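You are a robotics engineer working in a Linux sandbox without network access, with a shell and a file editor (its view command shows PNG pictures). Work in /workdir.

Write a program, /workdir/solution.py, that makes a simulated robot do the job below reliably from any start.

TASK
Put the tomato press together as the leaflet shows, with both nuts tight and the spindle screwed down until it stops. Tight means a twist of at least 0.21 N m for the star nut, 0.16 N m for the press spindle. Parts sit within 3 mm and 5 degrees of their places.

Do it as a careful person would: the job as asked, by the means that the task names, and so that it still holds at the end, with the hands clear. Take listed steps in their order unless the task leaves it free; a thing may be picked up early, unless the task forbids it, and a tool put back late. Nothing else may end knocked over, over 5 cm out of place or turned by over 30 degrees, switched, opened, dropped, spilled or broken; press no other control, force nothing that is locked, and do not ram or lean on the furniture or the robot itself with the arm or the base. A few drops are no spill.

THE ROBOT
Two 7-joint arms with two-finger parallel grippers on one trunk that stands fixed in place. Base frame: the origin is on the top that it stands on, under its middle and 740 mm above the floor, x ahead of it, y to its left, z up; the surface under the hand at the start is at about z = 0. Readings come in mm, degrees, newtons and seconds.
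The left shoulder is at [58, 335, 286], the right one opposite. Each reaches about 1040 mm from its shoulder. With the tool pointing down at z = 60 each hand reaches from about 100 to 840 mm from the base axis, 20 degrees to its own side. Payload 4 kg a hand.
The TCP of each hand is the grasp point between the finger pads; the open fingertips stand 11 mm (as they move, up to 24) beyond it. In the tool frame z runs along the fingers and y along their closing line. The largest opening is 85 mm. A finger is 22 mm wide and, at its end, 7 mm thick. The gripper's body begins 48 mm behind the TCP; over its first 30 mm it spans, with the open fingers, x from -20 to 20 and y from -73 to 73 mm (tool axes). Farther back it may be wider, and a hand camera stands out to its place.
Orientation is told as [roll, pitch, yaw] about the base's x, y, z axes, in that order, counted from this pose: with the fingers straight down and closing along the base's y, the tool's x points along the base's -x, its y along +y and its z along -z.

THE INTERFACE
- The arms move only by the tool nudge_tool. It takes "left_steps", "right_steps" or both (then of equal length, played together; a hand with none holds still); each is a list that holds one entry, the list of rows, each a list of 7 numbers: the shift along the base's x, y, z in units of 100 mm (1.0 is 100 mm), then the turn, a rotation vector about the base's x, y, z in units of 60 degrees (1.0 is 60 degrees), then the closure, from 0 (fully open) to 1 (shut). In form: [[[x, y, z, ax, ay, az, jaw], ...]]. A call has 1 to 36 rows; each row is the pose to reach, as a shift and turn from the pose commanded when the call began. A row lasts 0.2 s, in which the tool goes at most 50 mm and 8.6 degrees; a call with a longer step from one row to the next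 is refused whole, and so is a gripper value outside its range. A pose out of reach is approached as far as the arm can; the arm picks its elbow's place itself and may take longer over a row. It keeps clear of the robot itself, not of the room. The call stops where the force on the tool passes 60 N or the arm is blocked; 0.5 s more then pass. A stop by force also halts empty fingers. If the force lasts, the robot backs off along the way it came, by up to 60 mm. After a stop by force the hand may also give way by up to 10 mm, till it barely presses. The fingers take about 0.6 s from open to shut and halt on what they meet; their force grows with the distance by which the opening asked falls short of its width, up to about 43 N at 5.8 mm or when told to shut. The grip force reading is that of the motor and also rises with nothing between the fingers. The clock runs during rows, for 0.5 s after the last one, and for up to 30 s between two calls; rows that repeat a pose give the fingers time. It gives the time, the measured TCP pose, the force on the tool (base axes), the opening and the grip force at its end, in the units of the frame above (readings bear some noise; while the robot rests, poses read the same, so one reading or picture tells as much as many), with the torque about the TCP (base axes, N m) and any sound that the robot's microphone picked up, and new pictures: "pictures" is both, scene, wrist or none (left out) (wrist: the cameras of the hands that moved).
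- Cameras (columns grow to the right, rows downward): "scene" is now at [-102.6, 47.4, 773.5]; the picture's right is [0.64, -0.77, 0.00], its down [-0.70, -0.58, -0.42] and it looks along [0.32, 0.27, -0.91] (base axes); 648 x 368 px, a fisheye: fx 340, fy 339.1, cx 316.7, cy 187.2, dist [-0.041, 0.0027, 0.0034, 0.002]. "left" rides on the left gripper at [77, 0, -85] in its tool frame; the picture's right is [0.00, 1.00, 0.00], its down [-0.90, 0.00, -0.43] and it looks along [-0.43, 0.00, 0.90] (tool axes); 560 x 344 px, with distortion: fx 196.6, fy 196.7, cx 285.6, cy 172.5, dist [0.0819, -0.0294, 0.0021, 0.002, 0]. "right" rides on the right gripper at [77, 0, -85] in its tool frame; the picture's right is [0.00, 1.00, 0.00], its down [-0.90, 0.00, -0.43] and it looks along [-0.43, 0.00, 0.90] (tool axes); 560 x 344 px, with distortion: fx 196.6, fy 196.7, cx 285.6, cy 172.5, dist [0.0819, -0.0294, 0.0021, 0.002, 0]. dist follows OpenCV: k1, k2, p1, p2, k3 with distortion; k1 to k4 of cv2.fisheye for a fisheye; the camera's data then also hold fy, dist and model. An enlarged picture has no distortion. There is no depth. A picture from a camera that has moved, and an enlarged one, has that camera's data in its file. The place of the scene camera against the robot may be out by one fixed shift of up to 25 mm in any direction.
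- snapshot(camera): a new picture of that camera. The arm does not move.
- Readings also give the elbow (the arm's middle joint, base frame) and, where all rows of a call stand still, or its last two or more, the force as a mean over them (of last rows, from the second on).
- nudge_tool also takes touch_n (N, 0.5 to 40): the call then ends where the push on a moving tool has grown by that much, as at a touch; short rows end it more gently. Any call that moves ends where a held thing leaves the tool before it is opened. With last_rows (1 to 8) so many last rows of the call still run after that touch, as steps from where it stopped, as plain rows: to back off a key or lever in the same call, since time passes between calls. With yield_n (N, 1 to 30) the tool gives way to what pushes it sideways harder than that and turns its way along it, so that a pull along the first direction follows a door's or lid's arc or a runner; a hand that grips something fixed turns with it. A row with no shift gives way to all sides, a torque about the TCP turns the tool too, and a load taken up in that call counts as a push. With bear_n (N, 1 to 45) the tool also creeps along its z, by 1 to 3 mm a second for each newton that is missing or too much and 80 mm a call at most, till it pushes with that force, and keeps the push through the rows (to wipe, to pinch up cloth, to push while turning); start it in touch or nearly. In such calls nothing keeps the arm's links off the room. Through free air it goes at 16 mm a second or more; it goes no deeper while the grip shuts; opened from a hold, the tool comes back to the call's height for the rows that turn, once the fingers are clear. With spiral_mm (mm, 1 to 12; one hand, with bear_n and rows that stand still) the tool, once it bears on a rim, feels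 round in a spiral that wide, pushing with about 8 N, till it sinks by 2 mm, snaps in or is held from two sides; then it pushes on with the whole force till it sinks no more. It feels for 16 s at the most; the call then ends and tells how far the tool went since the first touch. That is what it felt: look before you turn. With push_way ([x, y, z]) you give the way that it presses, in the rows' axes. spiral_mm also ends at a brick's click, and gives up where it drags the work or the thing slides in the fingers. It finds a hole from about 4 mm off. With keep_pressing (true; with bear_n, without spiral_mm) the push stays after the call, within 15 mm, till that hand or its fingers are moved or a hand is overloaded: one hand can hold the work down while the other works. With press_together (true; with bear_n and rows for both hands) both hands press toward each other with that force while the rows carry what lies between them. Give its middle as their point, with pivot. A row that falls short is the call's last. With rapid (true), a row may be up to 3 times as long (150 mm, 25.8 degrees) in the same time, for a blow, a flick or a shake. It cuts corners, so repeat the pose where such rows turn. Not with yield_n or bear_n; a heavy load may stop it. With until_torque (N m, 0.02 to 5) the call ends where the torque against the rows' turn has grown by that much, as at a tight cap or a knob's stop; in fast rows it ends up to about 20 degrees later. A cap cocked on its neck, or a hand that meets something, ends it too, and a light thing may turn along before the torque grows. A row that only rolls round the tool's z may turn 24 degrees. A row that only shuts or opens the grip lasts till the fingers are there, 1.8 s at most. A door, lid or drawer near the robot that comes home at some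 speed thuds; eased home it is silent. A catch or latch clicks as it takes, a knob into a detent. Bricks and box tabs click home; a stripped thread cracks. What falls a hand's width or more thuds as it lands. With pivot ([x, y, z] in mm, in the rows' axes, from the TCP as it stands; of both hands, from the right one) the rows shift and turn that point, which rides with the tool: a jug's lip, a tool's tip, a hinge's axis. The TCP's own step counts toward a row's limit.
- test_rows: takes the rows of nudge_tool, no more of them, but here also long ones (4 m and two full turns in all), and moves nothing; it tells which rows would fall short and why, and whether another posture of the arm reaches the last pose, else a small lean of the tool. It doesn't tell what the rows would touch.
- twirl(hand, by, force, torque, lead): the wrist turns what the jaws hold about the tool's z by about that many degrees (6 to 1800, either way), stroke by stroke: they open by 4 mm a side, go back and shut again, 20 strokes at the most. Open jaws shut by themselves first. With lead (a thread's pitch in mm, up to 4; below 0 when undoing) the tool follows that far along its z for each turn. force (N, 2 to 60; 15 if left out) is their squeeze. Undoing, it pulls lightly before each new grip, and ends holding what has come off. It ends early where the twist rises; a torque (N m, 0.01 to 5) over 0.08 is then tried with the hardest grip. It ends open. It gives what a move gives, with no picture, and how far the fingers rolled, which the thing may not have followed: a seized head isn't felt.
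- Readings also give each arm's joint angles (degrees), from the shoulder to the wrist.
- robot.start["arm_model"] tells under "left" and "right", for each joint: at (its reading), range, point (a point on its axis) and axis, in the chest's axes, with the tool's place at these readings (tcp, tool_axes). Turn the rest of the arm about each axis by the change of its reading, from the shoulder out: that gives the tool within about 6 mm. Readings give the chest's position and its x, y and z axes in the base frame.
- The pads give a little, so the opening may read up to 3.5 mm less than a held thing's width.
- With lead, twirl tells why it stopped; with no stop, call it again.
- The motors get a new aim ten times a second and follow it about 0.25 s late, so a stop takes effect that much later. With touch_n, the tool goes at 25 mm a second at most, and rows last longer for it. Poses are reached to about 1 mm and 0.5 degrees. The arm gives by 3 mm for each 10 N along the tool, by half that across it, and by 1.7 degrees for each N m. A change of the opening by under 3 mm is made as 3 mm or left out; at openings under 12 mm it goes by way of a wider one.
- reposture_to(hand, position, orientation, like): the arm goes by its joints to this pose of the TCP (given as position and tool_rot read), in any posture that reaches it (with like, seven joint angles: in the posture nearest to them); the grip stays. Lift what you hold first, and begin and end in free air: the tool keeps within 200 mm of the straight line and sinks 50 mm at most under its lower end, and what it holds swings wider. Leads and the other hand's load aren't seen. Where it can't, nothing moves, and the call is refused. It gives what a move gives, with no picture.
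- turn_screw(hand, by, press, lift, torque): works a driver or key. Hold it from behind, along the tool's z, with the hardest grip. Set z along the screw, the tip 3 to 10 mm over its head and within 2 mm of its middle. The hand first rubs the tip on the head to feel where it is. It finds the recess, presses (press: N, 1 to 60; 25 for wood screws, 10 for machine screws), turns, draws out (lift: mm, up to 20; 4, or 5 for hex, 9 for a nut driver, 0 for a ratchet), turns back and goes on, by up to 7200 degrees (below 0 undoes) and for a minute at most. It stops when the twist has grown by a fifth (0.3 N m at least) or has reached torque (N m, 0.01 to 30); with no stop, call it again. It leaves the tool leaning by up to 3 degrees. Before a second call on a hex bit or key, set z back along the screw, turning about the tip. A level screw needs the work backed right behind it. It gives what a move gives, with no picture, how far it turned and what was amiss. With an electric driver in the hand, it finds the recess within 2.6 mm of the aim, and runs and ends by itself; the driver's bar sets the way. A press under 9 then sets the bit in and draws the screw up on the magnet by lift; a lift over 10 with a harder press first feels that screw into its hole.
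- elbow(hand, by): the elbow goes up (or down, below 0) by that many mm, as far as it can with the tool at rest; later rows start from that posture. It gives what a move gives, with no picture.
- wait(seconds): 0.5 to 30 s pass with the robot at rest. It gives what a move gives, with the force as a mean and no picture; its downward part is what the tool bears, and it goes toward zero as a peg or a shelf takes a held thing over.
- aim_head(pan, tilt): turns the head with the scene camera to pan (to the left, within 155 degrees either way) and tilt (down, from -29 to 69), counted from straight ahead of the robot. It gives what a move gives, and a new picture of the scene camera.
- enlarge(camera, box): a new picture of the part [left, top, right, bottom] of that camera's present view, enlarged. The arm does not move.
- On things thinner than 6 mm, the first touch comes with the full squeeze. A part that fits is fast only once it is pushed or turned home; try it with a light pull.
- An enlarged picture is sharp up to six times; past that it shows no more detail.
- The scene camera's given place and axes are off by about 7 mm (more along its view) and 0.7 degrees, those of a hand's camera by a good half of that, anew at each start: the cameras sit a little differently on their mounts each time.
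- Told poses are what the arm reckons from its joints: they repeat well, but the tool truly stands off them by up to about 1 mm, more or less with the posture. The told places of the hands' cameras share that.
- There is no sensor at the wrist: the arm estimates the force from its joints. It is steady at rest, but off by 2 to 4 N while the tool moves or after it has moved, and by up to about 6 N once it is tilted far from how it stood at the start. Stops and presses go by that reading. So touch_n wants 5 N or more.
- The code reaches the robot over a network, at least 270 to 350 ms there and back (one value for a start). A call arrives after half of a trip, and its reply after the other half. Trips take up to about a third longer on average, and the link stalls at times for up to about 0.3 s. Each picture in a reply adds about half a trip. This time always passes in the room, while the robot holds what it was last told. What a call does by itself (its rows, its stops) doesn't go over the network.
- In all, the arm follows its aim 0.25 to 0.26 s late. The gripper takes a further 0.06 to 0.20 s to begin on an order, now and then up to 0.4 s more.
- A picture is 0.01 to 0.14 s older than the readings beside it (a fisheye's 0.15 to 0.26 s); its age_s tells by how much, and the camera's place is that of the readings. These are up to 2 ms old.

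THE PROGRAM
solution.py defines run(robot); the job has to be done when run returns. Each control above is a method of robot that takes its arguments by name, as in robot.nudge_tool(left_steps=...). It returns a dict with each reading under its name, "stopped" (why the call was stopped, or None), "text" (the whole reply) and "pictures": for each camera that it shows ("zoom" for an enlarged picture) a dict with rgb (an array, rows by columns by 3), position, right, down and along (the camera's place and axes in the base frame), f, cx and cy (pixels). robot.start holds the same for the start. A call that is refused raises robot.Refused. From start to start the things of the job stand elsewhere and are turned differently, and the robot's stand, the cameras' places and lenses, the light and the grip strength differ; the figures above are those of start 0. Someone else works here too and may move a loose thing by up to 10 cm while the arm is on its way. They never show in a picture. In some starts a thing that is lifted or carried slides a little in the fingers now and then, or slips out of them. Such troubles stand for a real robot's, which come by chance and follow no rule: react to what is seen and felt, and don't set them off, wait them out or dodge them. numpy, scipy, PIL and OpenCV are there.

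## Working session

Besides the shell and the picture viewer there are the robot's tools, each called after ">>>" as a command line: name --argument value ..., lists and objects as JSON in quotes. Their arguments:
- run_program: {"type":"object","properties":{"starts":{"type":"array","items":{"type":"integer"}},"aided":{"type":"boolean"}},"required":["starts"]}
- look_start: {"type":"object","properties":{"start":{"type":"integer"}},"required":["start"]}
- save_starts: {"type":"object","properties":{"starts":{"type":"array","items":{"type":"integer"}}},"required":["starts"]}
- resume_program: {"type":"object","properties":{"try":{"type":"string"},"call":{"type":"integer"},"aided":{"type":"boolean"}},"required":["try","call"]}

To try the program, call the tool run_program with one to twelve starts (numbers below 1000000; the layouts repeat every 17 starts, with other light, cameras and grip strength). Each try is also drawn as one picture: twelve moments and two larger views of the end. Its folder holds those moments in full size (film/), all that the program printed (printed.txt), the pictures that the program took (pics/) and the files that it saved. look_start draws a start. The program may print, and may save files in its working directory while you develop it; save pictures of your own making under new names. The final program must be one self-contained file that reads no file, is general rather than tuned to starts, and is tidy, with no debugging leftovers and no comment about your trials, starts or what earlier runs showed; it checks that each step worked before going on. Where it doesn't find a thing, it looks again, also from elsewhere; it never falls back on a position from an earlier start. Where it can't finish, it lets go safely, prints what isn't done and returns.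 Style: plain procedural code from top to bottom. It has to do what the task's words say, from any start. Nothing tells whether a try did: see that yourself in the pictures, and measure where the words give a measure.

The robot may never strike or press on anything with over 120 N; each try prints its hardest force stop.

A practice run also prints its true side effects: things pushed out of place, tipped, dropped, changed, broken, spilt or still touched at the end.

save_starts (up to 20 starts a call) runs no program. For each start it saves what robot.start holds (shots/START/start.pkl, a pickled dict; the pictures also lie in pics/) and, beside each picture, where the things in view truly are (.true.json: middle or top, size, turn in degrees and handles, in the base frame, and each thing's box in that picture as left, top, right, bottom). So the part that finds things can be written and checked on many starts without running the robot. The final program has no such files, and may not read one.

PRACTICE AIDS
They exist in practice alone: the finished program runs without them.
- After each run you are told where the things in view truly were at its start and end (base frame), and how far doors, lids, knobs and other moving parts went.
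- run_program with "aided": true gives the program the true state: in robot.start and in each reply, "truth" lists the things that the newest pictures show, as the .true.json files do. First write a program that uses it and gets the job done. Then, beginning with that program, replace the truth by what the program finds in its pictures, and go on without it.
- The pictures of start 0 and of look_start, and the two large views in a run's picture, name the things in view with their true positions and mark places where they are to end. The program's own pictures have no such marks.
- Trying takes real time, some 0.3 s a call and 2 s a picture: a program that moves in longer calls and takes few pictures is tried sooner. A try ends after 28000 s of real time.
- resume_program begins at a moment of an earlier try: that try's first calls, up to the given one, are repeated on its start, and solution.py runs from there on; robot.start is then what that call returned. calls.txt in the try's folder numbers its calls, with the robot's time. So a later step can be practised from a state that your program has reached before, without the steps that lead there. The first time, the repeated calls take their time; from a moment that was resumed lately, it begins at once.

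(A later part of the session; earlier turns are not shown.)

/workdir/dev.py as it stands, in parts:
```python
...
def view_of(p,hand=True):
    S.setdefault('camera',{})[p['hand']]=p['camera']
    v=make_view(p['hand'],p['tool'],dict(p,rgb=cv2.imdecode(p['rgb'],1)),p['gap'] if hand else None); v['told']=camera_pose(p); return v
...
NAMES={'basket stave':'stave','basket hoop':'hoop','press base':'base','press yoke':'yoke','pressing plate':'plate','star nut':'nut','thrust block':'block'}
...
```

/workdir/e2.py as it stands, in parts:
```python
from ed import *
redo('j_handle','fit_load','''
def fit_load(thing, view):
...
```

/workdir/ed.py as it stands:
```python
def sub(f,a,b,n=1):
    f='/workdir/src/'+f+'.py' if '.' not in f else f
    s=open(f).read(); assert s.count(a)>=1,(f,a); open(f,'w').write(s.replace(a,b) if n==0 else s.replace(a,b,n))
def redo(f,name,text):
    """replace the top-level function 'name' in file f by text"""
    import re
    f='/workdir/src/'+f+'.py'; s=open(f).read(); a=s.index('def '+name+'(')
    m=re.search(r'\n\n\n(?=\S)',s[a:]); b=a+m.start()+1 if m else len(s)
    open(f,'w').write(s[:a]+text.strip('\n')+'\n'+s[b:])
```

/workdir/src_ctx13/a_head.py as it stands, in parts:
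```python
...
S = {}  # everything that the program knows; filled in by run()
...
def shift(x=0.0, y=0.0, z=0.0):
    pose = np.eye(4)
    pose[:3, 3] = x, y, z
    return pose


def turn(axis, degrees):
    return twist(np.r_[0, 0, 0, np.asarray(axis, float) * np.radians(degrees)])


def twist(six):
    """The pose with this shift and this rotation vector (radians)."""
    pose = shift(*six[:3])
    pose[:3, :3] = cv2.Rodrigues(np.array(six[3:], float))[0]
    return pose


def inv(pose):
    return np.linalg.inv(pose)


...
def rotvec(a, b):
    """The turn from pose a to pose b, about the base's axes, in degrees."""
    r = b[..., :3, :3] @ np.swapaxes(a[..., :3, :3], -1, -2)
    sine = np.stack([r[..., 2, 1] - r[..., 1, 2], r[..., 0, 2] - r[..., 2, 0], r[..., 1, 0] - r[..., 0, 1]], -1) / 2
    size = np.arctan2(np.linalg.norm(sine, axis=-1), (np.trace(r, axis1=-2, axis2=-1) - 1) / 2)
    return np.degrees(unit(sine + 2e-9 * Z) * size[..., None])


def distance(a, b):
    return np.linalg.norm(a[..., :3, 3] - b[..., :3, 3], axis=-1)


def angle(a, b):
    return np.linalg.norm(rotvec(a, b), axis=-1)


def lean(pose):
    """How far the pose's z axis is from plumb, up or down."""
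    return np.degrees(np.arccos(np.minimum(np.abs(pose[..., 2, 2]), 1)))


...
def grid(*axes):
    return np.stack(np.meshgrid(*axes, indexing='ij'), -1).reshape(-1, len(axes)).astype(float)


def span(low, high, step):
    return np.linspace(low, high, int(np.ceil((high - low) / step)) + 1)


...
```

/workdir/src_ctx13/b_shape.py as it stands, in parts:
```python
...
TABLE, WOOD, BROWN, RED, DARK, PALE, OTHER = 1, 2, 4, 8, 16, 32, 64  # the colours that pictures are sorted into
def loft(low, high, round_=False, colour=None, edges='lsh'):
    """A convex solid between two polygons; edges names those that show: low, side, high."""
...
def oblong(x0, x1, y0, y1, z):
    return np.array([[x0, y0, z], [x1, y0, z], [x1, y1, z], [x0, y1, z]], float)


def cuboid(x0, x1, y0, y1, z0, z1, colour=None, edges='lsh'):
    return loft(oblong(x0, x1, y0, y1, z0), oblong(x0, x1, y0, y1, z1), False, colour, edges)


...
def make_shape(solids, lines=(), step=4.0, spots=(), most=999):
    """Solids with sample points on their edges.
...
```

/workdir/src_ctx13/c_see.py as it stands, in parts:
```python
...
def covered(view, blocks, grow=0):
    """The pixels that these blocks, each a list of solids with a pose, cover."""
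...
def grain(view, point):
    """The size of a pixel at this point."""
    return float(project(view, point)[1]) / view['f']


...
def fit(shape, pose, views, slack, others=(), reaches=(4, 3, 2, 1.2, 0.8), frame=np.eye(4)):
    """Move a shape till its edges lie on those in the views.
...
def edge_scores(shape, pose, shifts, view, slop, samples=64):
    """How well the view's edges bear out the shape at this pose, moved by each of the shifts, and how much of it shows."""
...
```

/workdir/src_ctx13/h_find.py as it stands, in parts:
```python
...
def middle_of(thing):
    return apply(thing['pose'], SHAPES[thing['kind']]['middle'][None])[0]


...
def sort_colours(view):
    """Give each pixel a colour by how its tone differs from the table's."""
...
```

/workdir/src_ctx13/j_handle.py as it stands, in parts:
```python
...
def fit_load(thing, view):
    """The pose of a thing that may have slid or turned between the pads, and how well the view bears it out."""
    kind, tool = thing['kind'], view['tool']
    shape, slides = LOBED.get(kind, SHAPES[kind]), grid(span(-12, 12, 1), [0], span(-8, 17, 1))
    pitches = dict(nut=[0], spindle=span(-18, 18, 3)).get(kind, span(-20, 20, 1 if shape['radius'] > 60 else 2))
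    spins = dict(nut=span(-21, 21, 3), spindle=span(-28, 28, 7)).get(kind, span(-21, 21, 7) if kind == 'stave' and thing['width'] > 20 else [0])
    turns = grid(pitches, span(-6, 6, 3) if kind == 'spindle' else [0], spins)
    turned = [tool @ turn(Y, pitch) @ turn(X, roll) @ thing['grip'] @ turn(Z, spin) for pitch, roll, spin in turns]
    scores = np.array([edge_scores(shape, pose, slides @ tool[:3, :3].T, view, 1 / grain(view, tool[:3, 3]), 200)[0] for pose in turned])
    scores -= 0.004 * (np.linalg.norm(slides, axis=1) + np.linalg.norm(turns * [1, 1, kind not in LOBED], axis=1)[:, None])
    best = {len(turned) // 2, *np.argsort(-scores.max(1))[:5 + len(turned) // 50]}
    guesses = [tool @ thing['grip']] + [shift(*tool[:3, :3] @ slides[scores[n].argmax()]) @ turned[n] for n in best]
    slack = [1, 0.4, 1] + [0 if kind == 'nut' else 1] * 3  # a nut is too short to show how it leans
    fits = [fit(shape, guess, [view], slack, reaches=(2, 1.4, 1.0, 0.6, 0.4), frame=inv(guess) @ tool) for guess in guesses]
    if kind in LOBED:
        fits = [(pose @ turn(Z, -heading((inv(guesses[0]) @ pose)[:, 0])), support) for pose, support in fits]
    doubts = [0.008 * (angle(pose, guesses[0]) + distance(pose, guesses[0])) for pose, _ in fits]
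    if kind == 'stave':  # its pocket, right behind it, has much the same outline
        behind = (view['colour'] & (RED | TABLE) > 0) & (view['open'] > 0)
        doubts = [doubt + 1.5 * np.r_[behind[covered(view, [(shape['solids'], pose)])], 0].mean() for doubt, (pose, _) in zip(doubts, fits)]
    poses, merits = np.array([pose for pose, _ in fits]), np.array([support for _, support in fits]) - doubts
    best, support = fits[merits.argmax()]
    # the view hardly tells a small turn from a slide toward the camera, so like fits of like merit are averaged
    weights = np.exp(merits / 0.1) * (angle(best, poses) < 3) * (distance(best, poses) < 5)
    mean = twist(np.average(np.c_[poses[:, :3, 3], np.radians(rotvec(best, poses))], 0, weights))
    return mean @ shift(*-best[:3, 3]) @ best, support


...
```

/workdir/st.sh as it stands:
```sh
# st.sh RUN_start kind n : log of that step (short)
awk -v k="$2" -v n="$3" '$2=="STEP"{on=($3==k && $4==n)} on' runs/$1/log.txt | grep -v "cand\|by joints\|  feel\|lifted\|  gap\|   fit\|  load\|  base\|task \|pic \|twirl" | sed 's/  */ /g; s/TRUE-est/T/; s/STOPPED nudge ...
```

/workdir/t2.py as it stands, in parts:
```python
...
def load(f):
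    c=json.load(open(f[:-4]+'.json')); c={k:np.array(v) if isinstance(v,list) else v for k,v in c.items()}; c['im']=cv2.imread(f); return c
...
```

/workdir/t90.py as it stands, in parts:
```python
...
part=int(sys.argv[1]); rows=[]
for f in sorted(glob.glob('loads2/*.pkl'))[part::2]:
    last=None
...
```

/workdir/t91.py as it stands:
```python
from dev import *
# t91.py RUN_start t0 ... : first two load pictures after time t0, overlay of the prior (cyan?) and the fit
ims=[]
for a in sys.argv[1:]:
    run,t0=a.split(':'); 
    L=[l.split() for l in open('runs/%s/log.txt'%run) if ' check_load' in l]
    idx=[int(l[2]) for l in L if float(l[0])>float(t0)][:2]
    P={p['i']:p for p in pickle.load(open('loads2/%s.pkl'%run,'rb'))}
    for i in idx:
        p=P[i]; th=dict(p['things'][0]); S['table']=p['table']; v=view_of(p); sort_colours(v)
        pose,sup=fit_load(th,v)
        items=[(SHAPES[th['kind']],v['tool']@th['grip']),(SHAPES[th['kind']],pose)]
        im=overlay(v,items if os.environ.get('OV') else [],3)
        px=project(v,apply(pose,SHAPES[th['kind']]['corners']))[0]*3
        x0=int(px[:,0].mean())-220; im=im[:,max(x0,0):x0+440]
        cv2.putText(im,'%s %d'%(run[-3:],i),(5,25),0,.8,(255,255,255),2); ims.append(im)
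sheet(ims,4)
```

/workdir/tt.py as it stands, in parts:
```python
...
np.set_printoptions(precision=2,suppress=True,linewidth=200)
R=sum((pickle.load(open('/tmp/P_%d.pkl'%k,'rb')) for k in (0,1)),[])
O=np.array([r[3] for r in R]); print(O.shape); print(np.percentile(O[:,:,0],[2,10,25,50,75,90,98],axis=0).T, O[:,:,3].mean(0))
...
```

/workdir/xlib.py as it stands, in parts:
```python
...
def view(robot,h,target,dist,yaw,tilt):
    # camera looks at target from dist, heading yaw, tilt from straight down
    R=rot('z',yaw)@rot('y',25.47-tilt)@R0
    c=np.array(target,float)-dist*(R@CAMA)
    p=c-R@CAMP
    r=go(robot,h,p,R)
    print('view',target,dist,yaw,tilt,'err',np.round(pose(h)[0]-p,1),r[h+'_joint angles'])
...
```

```bash
cd /workdir && cat > t93.py <<'EOF'
from dev import *
part=int(sys.argv[1]); rows=[]
def shape_with(frac):
    body = cuboid(-16, 16, -5, 5, -46, 46, WOOD, 's')
    ends = [loft(oblong(-16, 16, -5, 5, side * 46), oblong(-14.2, 14.2, -3.2, 3.2, side * 50), edges='sh') for side in (1, -1)]
    lines = []
    for end in ends:
        for (a, b), flat, taper in zip(zip(end['low'], np.roll(end['low'], -1, 0)), body['normals'], end['normals']):
            k=.5+frac/2
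            lines += [(np.array([a, b]), flat, taper), (np.array([k * a + (1-k) * b, (1-k) * a + k * b]), flat)]
    spots = [(grid([-8, 0, 8], [0], [50 * side]), side * Z, WOOD) for side in (1, -1)]
    return dict(make_shape([body] + ends, lines, 1.0, spots, 22), solids=[cuboid(-15.9, 15.9, -4.9, 4.9, -48, 48)])
SH={f:shape_with(f) for f in (.28,.7)}
def fl(thing,view,frac,step,pslack,doubt,rounds,T):
    kind, tool = thing['kind'], view['tool']
    shape, slides = SH[frac], grid(span(-12, 12, 1), [0], span(-8, 17, 1))
    turns = grid(span(-20,20,step),[0],[-7,0,7])
    turned = [tool @ turn(Y, pitch) @ turn(X, roll) @ thing['grip'] @ turn(Z, spin) for pitch, roll, spin in turns]
    scores = np.array([edge_scores(shape, pose, slides @ tool[:3, :3].T, view, 1 / grain(view, tool[:3, 3]), 200)[0] for pose in turned])
    scores -= 0.004 * (np.linalg.norm(slides, axis=1) + np.linalg.norm(turns, axis=1)[:, None])
    best = {len(turned) // 2, *np.argsort(-scores.max(1))[:5]}
    guesses = [tool @ thing['grip']] + [shift(*tool[:3, :3] @ slides[scores[n].argmax()]) @ turned[n] for n in best]
    slack = [1, 0.4, 1, 1, pslack, 1]
    fits=[(g,0) for g in guesses]
    for r in range(rounds): fits = [fit(shape, g, [view], slack, reaches=(2, 1.4, 1.0, 0.6, 0.4), frame=inv(g) @ tool) for g,_ in fits]
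    doubts = [doubt * min(angle(pose, guesses[0]),4) + 0.008*(angle(pose, guesses[0])+distance(pose, guesses[0])) for pose, _ in fits]
    poses, merits = np.array([pose for pose, _ in fits]), np.array([support for _, support in fits]) - doubts
    best, support = fits[merits.argmax()]
    weights = np.exp(merits / T) * (angle(best, poses) < 3) * (distance(best, poses) < 5)
    mean = twist(np.average(np.c_[poses[:, :3, 3], np.radians(rotvec(best, poses))], 0, weights))
    return mean @ shift(*-best[:3, 3]) @ best, support
V=eval(sys.argv[2])
for f in sorted(glob.glob('loads2/*.pkl'))[part::2]:
    last=None
    for p in pickle.load(open(f,'rb')):
        th=dict(p['things'][0]); S['table']=p['table']
        if th['kind']!='stave' or th['width']<20: last=None; continue
        first=last is None or not np.array_equal(last['origin'],th['origin'])
        if first: nom=th['grip']; G=[nom]*len(V)
        last=th
        v=view_of(p); tool=v['tool']
        if lean(tool@nom)>20: continue
        rgb=v['rgb'].astype(np.float32); W=[v,dict(v,tone=rgb/np.float32(rgb[100:240,240:320].mean()*1.7))]
        c=[t for t in p['truth'] or [] if NAMES.get(t['name'])=='stave']
        out=[]
        for n,(lin,*o) in enumerate(V):
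            pose,sup=fl(dict(th,grip=G[n]),W[lin],*o); G[n]=inv(tool)@pose
            te=np.nan
            if c:
                m=middle_of(dict(th,pose=pose)); t=min(c,key=lambda t:np.linalg.norm(np.array(t['centre'])-m))
                if np.linalg.norm(np.array(t['centre'])-m)<25: te=abs(min(t['tilt'],180-t['tilt'])-lean(pose))
            out.append([rotvec(np.eye(4),G[n]@inv(nom))[1],sup,te])
        rows.append((p['run'],p['i'],first,np.array(out)))
pickle.dump((V,rows),open('/tmp/P_%d.pkl'%part,'wb'))
EOF
V="[(0,.28,2,1,0,1,.1),(0,.7,2,1,0,1,.1),(0,.7,4,2.5,.02,1,.1),(1,.7,4,2.5,.02,1,.1),(0,.7,2,1,.03,1,.1)]"
cat > t94.py <<'EOF'
import pickle,numpy as np
np.set_printoptions(precision=1,suppress=True,linewidth=200)
V=pickle.load(open('/tmp/P_0.pkl','rb'))[0]
R=sum((pickle.load(open('/tmp/P_%d.pkl'%k,'rb'))[1] for k in (0,1)),[])
O=np.array([r[3] for r in R if not r[2]])
for n,v in enumerate(V): print(v,np.histogram(abs(O[:,n,0]),[0,.5,1,1.5,2,2.5,3,5,99])[0],'sup %.2f'%O[:,n,1].mean(),'terr>1: %d'%(O[:,n,2]>1).sum(),'max %.1f'%np.nanmax(O[:,n,2]))
for r in R:
    if not r[2] and abs(r[3][:,0]).max()>1.5: print(r[0][4:],r[1],r[3][:,0],r[3][:,2] if np.isfinite(r[3][0,2]) else '')
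EOF
time (python3 t93.py 0 "$V" & python3 t93.py 1 "$V"; wait); python3 t94.py
```

```text
(0, 0.28, 2, 1, 0, 1, 0.1) [245  71  21  10   3   4   3   3] sup 0.97 terr>1: 3 max 1.2
(0, 0.7, 2, 1, 0, 1, 0.1) [242  71  23  10   4   6   2   2] sup 0.96 terr>1: 4 max 2.0
(0, 0.7, 4, 2.5, 0.02, 1, 0.1) [264  64  14   4   3   2   7   2] sup 0.95 terr>1: 3 max 1.7
(1, 0.7, 4, 2.5, 0.02, 1, 0.1) [261  66  14   7   1   3   6   2] sup 0.96 terr>1: 1 max 2.2
(0, 0.7, 2, 1, 0.03, 1, 0.1) [276  64  10   4   1   2   2   1] sup 0.95 terr>1: 2 max 1.5
start85 131 [-1.2 -2.4 -4.3 -0.1 -1.6] 
start85 137 [3.5 3.5 3.2 3.4 3.5] 
start85 172 [-0.3 -1.7 -0.4 -0.3 -0.4] 
start85 237 [-0.5 -1.6 -0.6 -0.4 -0.6] 
start85 262 [-0.3 -0.6 -1.5 -1.6 -0.4] 
start96 68 [4.8 2.5 2.3 2.6 2. ] 
start96 162 [-0.7 -1.9 -0.6 -0.5 -1.4] 
start100 147 [-1.9 -2.  -0.6 -1.2 -1.1] [0.2 0.3 1.1 0.5 0.6]
start102 98 [2.  0.4 0.7 0.2 0.9] [0.5 2.  1.7 2.2 1.5]
start102 136 [2.7 1.3 1.1 1.  0.7] [0.1 0.5 0.3 0.2 0.1]
start114 38 [ 1.8  1.5 -0.1  0.1  1. ] [0.9 0.7 0.9 0.7 0.2]
start118 176 [-2.1 -1.9 -2.3 -2.4 -1.6] 
start120 92 [-1.1 -3.   0.1 -0.  -0.3] 
start120 98 [-0.2 -0.  -0.4  3.2 -0.1] 
start120 132 [-0.8 -1.6 -0.1  0.2 -0.7] 
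start122 125 [1.7 1.4 3.1 0.6 1.2] 
start122 196 [0.6 1.2 1.5 1.6 0.9] 
start126 72 [-0.2 -0.6 -3.3 -3.6 -0.4] 
start130 74 [1.8 1.3 1.8 1.9 1.1] 
start132 158 [6.  6.  6.3 5.8 6. ] 
start134 102 [-2.5 -1.2 -1.1 -1.7 -1. ] 
start138 41 [1.2 2.7 0.8 0.5 0.5] 
start140 114 [-0.9 -2.1 -0.8 -0.6 -1.7] 
start89 137 [1.5 1.8 0.2 0.2 0.4] 
start92 56 [2.9 2.9 2.9 3.2 2.9] 
start92 97 [1.6 1.7 1.6 1.5 1.5] 
start97 27 [2.1 1.1 1.  1.4 0.7] 
start109 103 [-3.  -1.5 -2.4 -2.8 -1.3] 
start109 122 [1.9 1.9 1.9 1.9 1.9] [0.5 0.5 0.5 0.5 0.5]
start111 48 [-0.6 -0.9 -3.4 -0.5 -0.8] [1.1 1.4 0.1 1.  1.2]
start115 58 [2.6 2.6 2.6 2.7 2.6] [0.1 0.1 0.1 0.1 0.1]
start121 132 [1.1 1.8 0.3 0.8 0.6] 
start125 146 [-1.6 -1.3 -0.4 -4.1 -1. ] 
start131 63 [1.5 0.  0.3 0.4 0.4] 
start131 69 [-1.3 -3.   0.3  0.2 -0.5] 
start131 93 [-17.1 -18.6 -16.2 -16.4   0.2] 
start131 156 [ 0.7  1.3 -0.3  1.8  0. ] 
start133 71 [-2.5 -2.6 -0.4 -0.3 -0.7] 
start133 146 [-1.9 -1.3 -3.2 -0.4 -1. ] 
start135 46 [5.2 4.9 4.6 4.6 5. ] 
real	6m55.057s
user	13m14.947s
sys	0m0.650s
```

```bash
cd /workdir && python3 - <<'EOF'
s=open('t93.py').read()
s=s.replace("def fl(thing,view,frac,step,pslack,doubt,rounds,T):","def fl(thing,view,frac,step,pslack,doubt,rounds,T,cw):")
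s=s.replace("[0],[-7,0,7])","[0],span(-21,21,7))").replace("[:5]}","[:5+len(turned)//50]}")
s=s.replace("    poses, merits =","""    behind = (view['colour'] & (RED | TABLE) > 0) & (view['open'] > 0)
    doubts = [d + cw * np.r_[behind[covered(view, [(shape['solids'], pose)])], 0].mean() for d, (pose, _) in zip(doubts, fits)]
    poses, merits =""")
s=s.replace("        rgb=v['rgb']","        sort_colours(v); rgb=v['rgb']")
open('t93.py','w').write(s)
EOF
V="[(0,.28,2,1,0,1,.1,1.5),(0,.28,2,1,.03,1,.1,1.5),(0,.28,2,1,.03,1,.1,0)]"
time (python3 t93.py 0 "$V" & python3 t93.py 1 "$V"; wait); python3 t94.py
```

```text
Still running in the background as job /tmp/bash_jobs.1000/bd03c7b2eb39 (pid 7209).
```

```bash
cat /tmp/bash_jobs.1000/bd03c7b2eb39/stdout
```

```text
(0, 0.28, 2, 1, 0, 1, 0.1, 1.5) [247  65  22   9   6   5   3   3] sup 0.97 terr>1: 5 max 1.2
(0, 0.28, 2, 1, 0.03, 1, 0.1, 1.5) [292  46  11   2   1   3   2   3] sup 0.97 terr>1: 0 max 0.9
(0, 0.28, 2, 1, 0.03, 1, 0.1, 0) [292  47  11   2   1   3   1   3] sup 0.96 terr>1: 0 max 1.0
start85 137 [3.  3.1 3.1] 
start96 68 [4.8 2.1 2.1] 
start100 147 [-1.9 -1.3 -1.3] [0.2 0.4 0.4]
start102 98 [2.  1.5 1.5] [0.4 0.9 1. ]
start102 136 [2.7 0.4 0.4] [0.1 0.4 0.4]
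start118 176 [-2.4 -1.6 -1.6] 
start122 125 [1.7 1.3 1.3] 
start130 74 [1.8 1.2 1.2] 
start132 158 [6. 6. 6.] 
start134 102 [-2.4 -1.  -1. ] 
start138 111 [1.5 1.  1. ] 
start89 137 [1.5 0.3 0.3] 
start92 56 [2.9 2.9 2.9] 
start92 97 [1.6 0.8 0.8] 
start97 27 [2.1 0.8 0.8] 
start109 103 [-3.  -2.7 -2.7] 
start109 122 [1.9 1.9 1.9] [0.5 0.5 0.5]
start115 58 [2.6 2.6 2.6] [0.1 0.1 0.1]
start125 146 [-1.5 -0.2 -0.3] 
start131 39 [1.9 0.6 0.6] 
start131 57 [-2.9 -0.2 -0.4] 
start131 63 [2.9 0.2 0.2] 
start131 93 [-17.2 -16.6 -16.7] 
start133 71 [-2.5 -0.6 -0.6] 
start133 146 [-2.2 -1.2 -1.2] 
start135 46 [5.2 5.1 5.1] 
start141 43 [-0.1 -3.5 -0.2] 
```

```bash
cd /workdir && cat > /tmp/e.py <<'EOF'
from ed import *
sub('j_handle',"""    doubts = [0.008 * (angle(pose, guesses[0]) + distance(pose, guesses[0])) for pose, _ in fits]
    if kind == 'stave':  # its pocket, right behind it, has much the same outline
        behind = (view['colour'] & (RED | TABLE) > 0) & (view['open'] > 0)
        doubts = [doubt + 1.5 * np.r_[behind[covered(view, [(shape['solids'], pose)])], 0].mean() for doubt, (pose, _) in zip(doubts, fits)]
    poses, merits = np.array([pose for pose, _ in fits]), np.array([support for _, support in fits]) - doubts
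    best, support = fits[merits.argmax()]
    # the view hardly tells a small turn from a slide toward the camera, so like fits of like merit are averaged
""","""    poses = np.array([pose for pose, _ in fits])
    merits = [support for _, support in fits] - 0.008 * (angle(guesses[0], poses) + distance(guesses[0], poses))
    if kind == 'stave' and thing['width'] > 20:  # seen broadside, it hardly shows a small turn between the pads
        merits -= 0.03 * np.minimum(angle(guesses[0], poses), 4)
    elif kind == 'stave':  # its pocket, right behind it, has much the same outline
        behind = (view['colour'] & (RED | TABLE) > 0) & (view['open'] > 0)
        merits -= [1.5 * np.r_[behind[covered(view, [(shape['solids'], pose)])], 0].mean() for pose in poses]
    best, support = fits[merits.argmax()]
    # fits that are near each other and about as good are averaged
""")
EOF
PYTHONPATH=/workdir python3 /tmp/e.py; grep -n "pic 9[13] check_load" -A1 runs/025_start131/log.txt | cut -c1-150; grep -n "pic 41 check_load" -A1 runs/025_start141/log.txt | cut -c1-150; OV=1 python3 t91.py 025_start141:275 025_start131:$(grep "pic 91 check_load" runs/025_start131/log.txt | awk '{print $1-1}')
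```

```text
1015:582     pic 91 check_load
1016-582   load stave [ 2.8 -0.1  4.5] [ -0.4 -15.    0.4] support 0.92 
--
1018:585     pic 93 check_load
1019-585   load stave [ 2.6 -0.  -1.4] [-0.1 -2.2  0. ] support 0.92 
353:285     pic 41 check_load
354-285   load stave [-0.6  0.1 -1.6] [-0.2 -0.2  0.1] support 0.78 
```

View /workdir/pics/a.png

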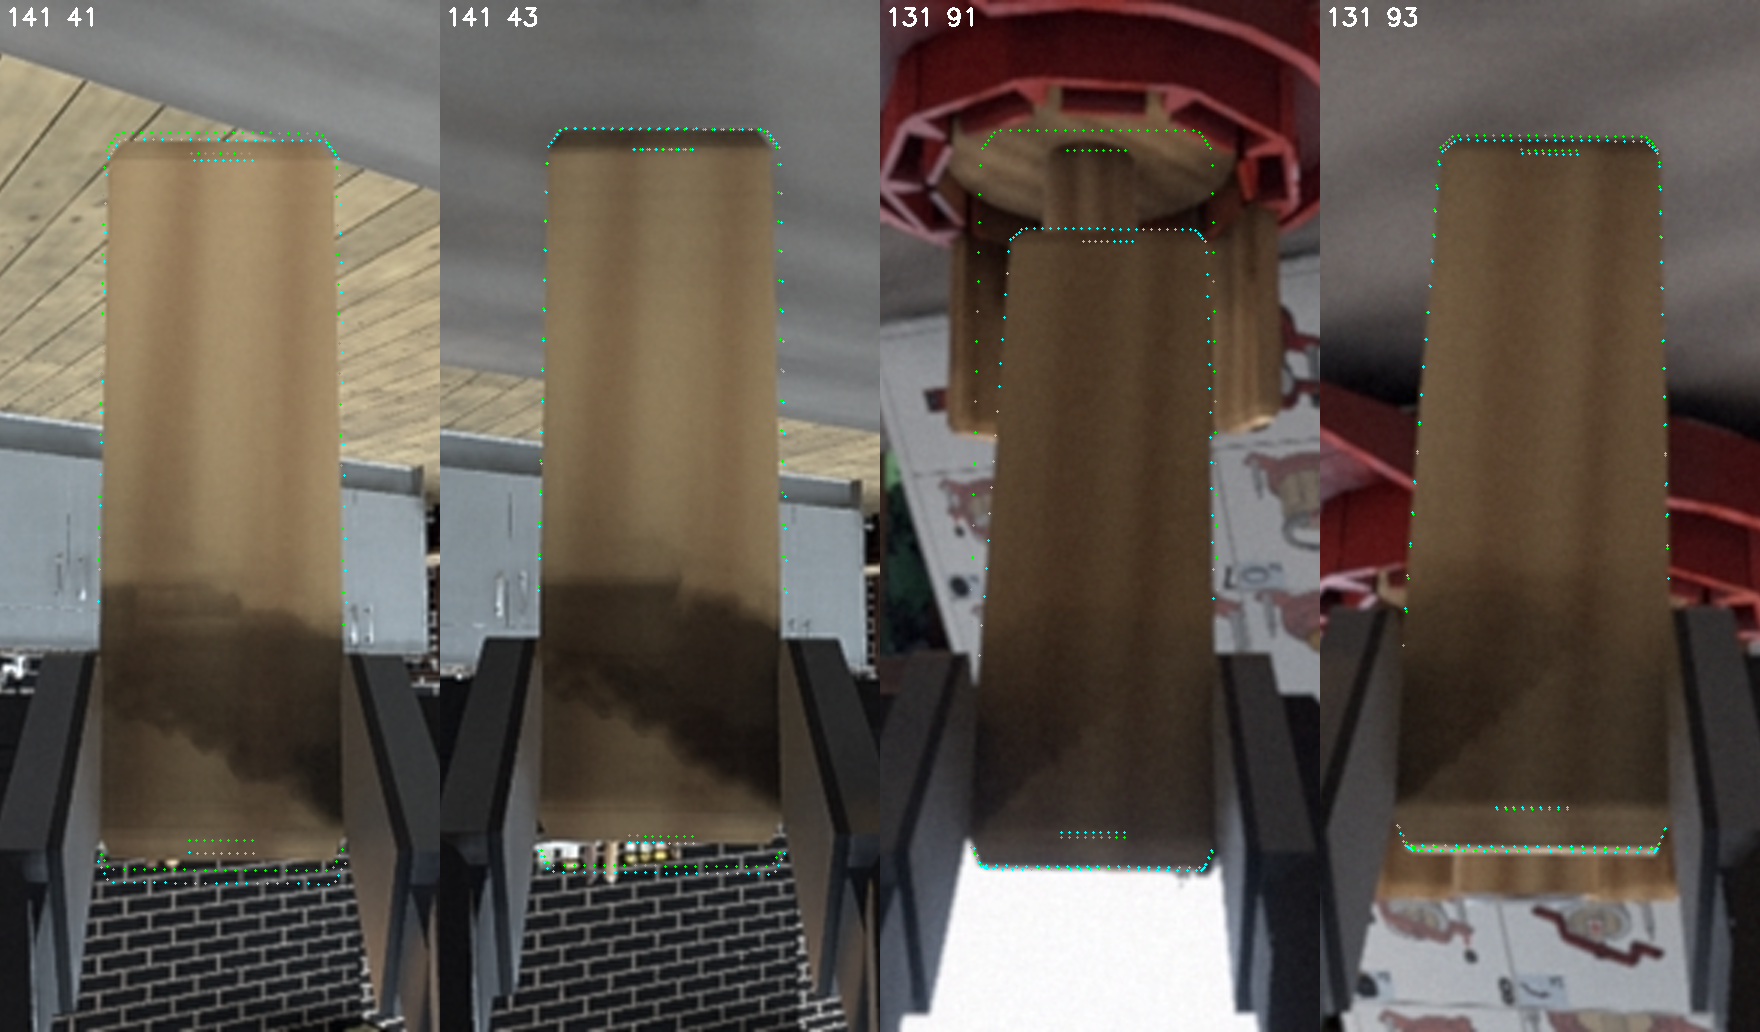

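```bash
cd /workdir && cat > /tmp/e.py <<'EOF'
from ed import *
sub('j_handle',"""    if kind == 'stave' and thing['width'] > 20:  # seen broadside, it hardly shows a small turn between the pads
        merits -= 0.03 * np.minimum(angle(guesses[0], poses), 4)
    elif kind == 'stave':  # its pocket, right behind it, has much the same outline
""","""    if kind == 'stave' and thing['width'] > 20:  # seen broadside, it hardly shows a small turn between the pads
        merits -= 0.03 * np.minimum(angle(guesses[0], poses), 4)
    if kind == 'stave':  # its pocket, right behind it, has much the same outline
""")
EOF
PYTHONPATH=/workdir python3 /tmp/e.py; for a in "025_start135 hoop 0" "025_start137 yoke 0" "025_start133 yoke 0" "025_start132 plate 0" "025_start141 yoke 0" "025_start135 yoke 0"; do sh st.sh $a 150 | grep -v SOUND | head -24; done
```

```text
1047 STEP hoop 0 cpu 225
1055 gone hoop [187.2 158.7 8. ] shown 0.80 own 0.06 bare 0.94
1059 new hoop score 0.60
1068 pick hoop left [170.3 250.1 8. ] aim 1 lean 25.0 open 30.5 
1092 pick hoop left [326.9 75.7 8. ] aim None lean 0.0 open 30.5 
1119 seat height [0.4 1.1]
1121 sits [ 0.7 -0.4 1.4] 0.3 support 0.97 
1143 STEP yoke 0 cpu 317
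1147 gone yoke [652.4 435.3 32. ] shown 0.83 own 0.96 bare 0.00
1147 new yoke score 0.48
1151 pick yoke left [655.5 431.3 32. ] aim None lean 0.0 open 33.6 
1170 seat height [ 0.4 23.7]
1176 STOP stopped in row 3 (left hand): it sank and bears again, or is held from two sides
1176 spiral stopped in row 3 (left hand): it sank and bears again, or is held from two sides
1183 seat height [ 1.6 24.5]
1186 STOP stopped in row 3 (left hand): it sank and bears again, or is held from two sides
1186 spiral stopped in row 3 (left hand): it sank and bears again, or is held from two sides
1192 seat height [ 3.6 10.7]
1198 STOP stopped in row 3 (left hand): it sank and bears again, or is held from two sides
1198 spiral stopped in row 3 (left hand): it sank and bears again, or is held from two sides
1201 sits [1.5 1.3 0.2] 0.3 support 0.86 
1304 STEP yoke 0 cpu 319
1315 pick yoke left [327. 910.3 32. ] aim None lean 15.0 open 33.6 
1340 seat height [ 1.1 24. ]
1346 STOP stopped in row 3 (left hand): it sank and bears again, or is held from two sides
1346 spiral stopped in row 3 (left hand): it sank and bears again, or is held from two sides
1349 sits [-0.2 0.4 1.7] 0.6 support 0.69 
50 STEP plate 0 cpu 16
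70 gone plate [191. 154.9 33. ] shown 0.84 own 0.03 bare 0.94
70 new plate score 0.39
75 pick plate left [228.2 231.1 33. ] aim None lean 20.0 open 43 
83 STOP stopped in row 4 (left hand): the held thing left the tool
83 lost plate 0.0
84 fallen plate [227.2 230.3 33. ] 0.0 0.82 0.32 
100 pick plate left [228.3 231.3 33. ] aim None lean 20.0 open 43 
126 seat height [ 0.7 -0.1]
129 sits [ 0.8 -0.1 3.8] 0.4 support 0.76 
1054 STEP yoke 0 cpu 100
1058 pick yoke left [384.5 673.7 32. ] aim None lean 0.0 open 33.6 
1066 STOP stopped in row 4 (left hand): the held thing left the tool
1066 lost yoke 0.0
1068 fallen yoke [385.8 673. 32. ] 0.0 0.92 0.44 
1111 pick yoke left [387. 674.3 32. ] aim None lean 15.0 open 33.6 
1130 seat height [ 1.2 -0.5]
1133 sits [-0.4 0.2 0.6] 1.2 support 0.79 
1135 sits [0. 0. 0.9] 0.1 support 0.96 
1121 STEP yoke 0 cpu 228
1127 pick yoke left [651.9 435.5 32. ] aim None lean 0.0 open 33.6 
1146 seat height [ 0.6 23.6]
1165 spiral None [-0.4 -1. 0.6]
1169 sits [ 1.3 0.8 -0. ] 0.1 support 0.95 
```

```bash
cd /workdir && cat src/d_arm.py src/g_look.py
```

```text
# ---------------------------------------------------------------- the arms

SIDE = {'left': 1, 'right': -1}
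OTHER_HAND = {'left': 'right', 'right': 'left'}


def arm_foot(hand):
    return np.array(S['arm'][hand]['point'][0][:2])


@functools.cache
def joint_table(hand):
    """For each joint: its reading in the arm's model, a point on its axis, the axis, and that as a cross product."""
    model = S['arm'][hand]
    axes = unit(np.array(model['axis'], float))
    return [(at, np.array(point), axis, np.cross(np.eye(3), axis)) for at, point, axis in zip(model['at'], model['point'], axes)]


def forward(hand, q):
    """Tool poses, joint places and joint axes for a stack of joint angles."""
    rot, move = np.eye(3) * np.ones((len(q), 1, 1)), S['chest']
    places, axes = np.zeros((2, len(q), 7, 3))
    for j, (at, point, axis, cross) in enumerate(joint_table(hand)):
        places[:, j], axes[:, j] = rot @ point + move, rot @ axis
        a = np.radians(q[:, j] - at)[:, None, None]
        rot = rot + rot @ (np.sin(a) * cross + (1 - np.cos(a)) * (cross @ cross))
        move = places[:, j] - rot @ point
    tool = np.eye(4) * np.ones((len(q), 1, 1))
    tool[:, :3, :3] = rot @ np.array(S['arm'][hand]['tool_axes']).T
    tool[:, :3, 3] = rot @ np.array(S['arm'][hand]['tcp']) + move
    return tool, places, axes


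def solve(hand, goals, q, rounds):
    """Joint angles for the goals by least joint motion from q, as the arm itself finds them."""
    limits = np.array(S['arm'][hand]['range']) + [2, -2]
    limits[3, 0] = 14
    for n in range(rounds + 1):
        tool, places, axes = forward(hand, q)
        error = np.hstack([(goals[..., :3, 3] - tool[:, :3, 3]) / 300, np.radians(rotvec(tool, goals))])
        if n == rounds or np.abs(error).max() < 2e-4:
            return q, 300 * np.linalg.norm(error, axis=1), places
        jac = np.concatenate([np.cross(axes, tool[:, None, :3, 3] - places) / 300, axes], 2)
        step = (jac @ np.linalg.solve(np.swapaxes(jac, 1, 2) @ jac + 5e-4 * np.eye(6), error[..., None]))[..., 0]
        step *= np.minimum(1, 0.4 / np.maximum(np.abs(step).max(1, keepdims=True), 1e-9))
        q = np.clip(q + np.degrees(step), limits[:, 0], limits[:, 1])


def tool_pose(hand):
    pose = shift(*S['read'][hand + '_position'])
    pose[:3, :3] = Rotation.from_euler('xyz', S['read'][hand + '_tool_rot'], degrees=True).as_matrix() @ DOWN[:3, :3]
    return pose


def joints(hand):
    return np.array(S['read'][hand + '_joint angles'], float)


def gap(hand):
    return S['read'][hand + '_finger_gap']


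def force(hand):
    return np.array(S['read'][hand + '_wrist_force'], float)


def line(a, b, mm=46.0, degrees=8.0):
    """Poses along the straight way from a to b, without a itself."""
    rot = rotvec(a, b)
    count = int(max(1, np.ceil(distance(a, b) / mm), np.ceil(np.linalg.norm(rot) / degrees)))
    poses = []
    for part in np.arange(1, count + 1) / count:
        pose = twist(np.r_[0, 0, 0, np.radians(rot) * part]) @ a
        pose[:3, 3] = a[:3, 3] + part * (b[:3, 3] - a[:3, 3])
        poses.append(pose)
    return poses



def command(name, **arguments):
    """Work one of the robot's controls. Returns why it stopped short or was refused, if so."""
    try:
        S['read'] = getattr(S['robot'], name)(**arguments)
    except S['robot'].Refused as refusal:
        log('  REFUSED', name, refusal)  #dev
        return str(refusal)
    if S['read']['stopped'] and 'as was asked' not in S['read']['stopped']: log('  STOPPED', name, S['read']['stopped'])  #dev
    if 'sound' in S['read']['text'] or 'heard' in S['read']['text']: log('  SOUND', S['read']['text'][-200:])  #dev
    return S['read']['stopped']


def play(hand, poses, **options):
    """Send the hand through these poses. Returns why it stopped short, if it did."""
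    poses = np.array(poses)
    while len(poses):
        start = tool_pose(hand)
        rows = np.c_[(poses[:36, :3, 3] - start[:3, 3]) / 100, rotvec(start, poses[:36]) / 60]
        steps = np.diff(np.vstack([np.zeros(6), rows]), axis=0)
        allowed = (np.linalg.norm(steps[:, :3], axis=1) < 0.499) & (np.linalg.norm(steps[:, 3:], axis=1) < 0.143)
        count = np.r_[allowed, False].argmin()
        if not count:
            return 'the arm fell short'
        rows = np.c_[rows[:count], np.full(count, S['jaw'][hand])]
        stopped = command('nudge_tool', **{hand + '_steps': [rows.tolist()]}, **options)
        if stopped:
            return stopped
        poses = poses[count:]
    return None


def aim_jaws(hand, opening):
    """The opening that the hand takes up during its next move."""
    S['jaw'][hand] = float(np.clip(1 - opening / 85, 0, 1))


def set_jaws(hand, opening):
    aim_jaws(hand, opening)
    play(hand, [tool_pose(hand)] * 2)


# ---------------------------------------------------------------- looking

def camera_pose(picture):
    pose = shift(*picture['position'])
    pose[:3, :3] = np.array([picture['right'], picture['down'], picture['along']]).T
    return pose


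def make_view(hand, tool, picture, opening):
    """A picture with its camera's place; 'open' marks the pixels that the hand leaves free."""
    camera = tool @ S['camera'][hand]
    view = dict(eye=camera[:3, 3], axes=camera[:3, :3], f=picture['f'], centre=np.array([picture['cx'], picture['cy']]) - 0.5,
                tone=tones(picture['rgb']), tool=tool, hand=hand)
    view['rgb'] = picture['rgb']  #dev
    view['open'] = np.pad(np.ones(np.array(picture['rgb'].shape[:2]) - 4, np.uint8), 2)
    if opening is not None:
        view['open'] &= ~covered(view, [(hand_solids(opening, 15)[:7] + [cuboid(0, 38, -24, 24, -100, -66)], tool)], 2)
    return view


def look(hand, points=None):
    """A view from the hand's camera, enlarged so far that it still holds these points."""
    lens = S['robot'].start['pictures'][hand]
    size = np.array(lens['rgb'].shape[1::-1])
    low, high = np.zeros(2), size
    if points is not None:
        local = apply(inv(tool_pose(hand) @ S['camera'][hand]), points)
        pixels = (1.03 * lens['f'] * local[:, :2] / np.maximum(local[:, 2:], 1) + [lens['cx'], lens['cy']]).clip(0, size)
        half = size / 2 * np.clip(((np.ptp(pixels, axis=0) + 8) / size).max(), 1 / 6, 1)
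        middle = ((pixels.min(0) + pixels.max(0)) / 2).clip(half, size - half)
        low, high = middle - half, middle + half
    reply = S['robot'].enlarge(camera=hand, box=np.round(np.r_[low, high]).astype(int).tolist())
    for thing in filter(None, S['held'].values()):
        thing['pose'] = tool_pose(thing['hand']) @ thing['grip']
    keep(hand, reply)  #dev
    return make_view(hand, tool_pose(hand), reply['pictures']['zoom'], gap(hand))


def true_camera(hand, picture):
    """Where the camera sits on the tool, from a picture of the open fingers."""
    view, marks = make_view(hand, tool_pose(hand), picture, None), finger_marks()
    shifts = grid(*[span(-14, 14, 0.9)] * 3)
    best = shifts[edge_scores(marks, view['tool'], shifts @ view['tool'][:3, :3].T, view, 3, 200)[0].argmax()]
    seen, support = fit(marks, view['tool'] @ shift(*best), [view], [2, 2, 2, 0.15, 0.15, 0.15], reaches=(1, 0.7, 0.5, 0.4))
    return inv(seen) @ view['tool'] @ S['camera'][hand], support
```

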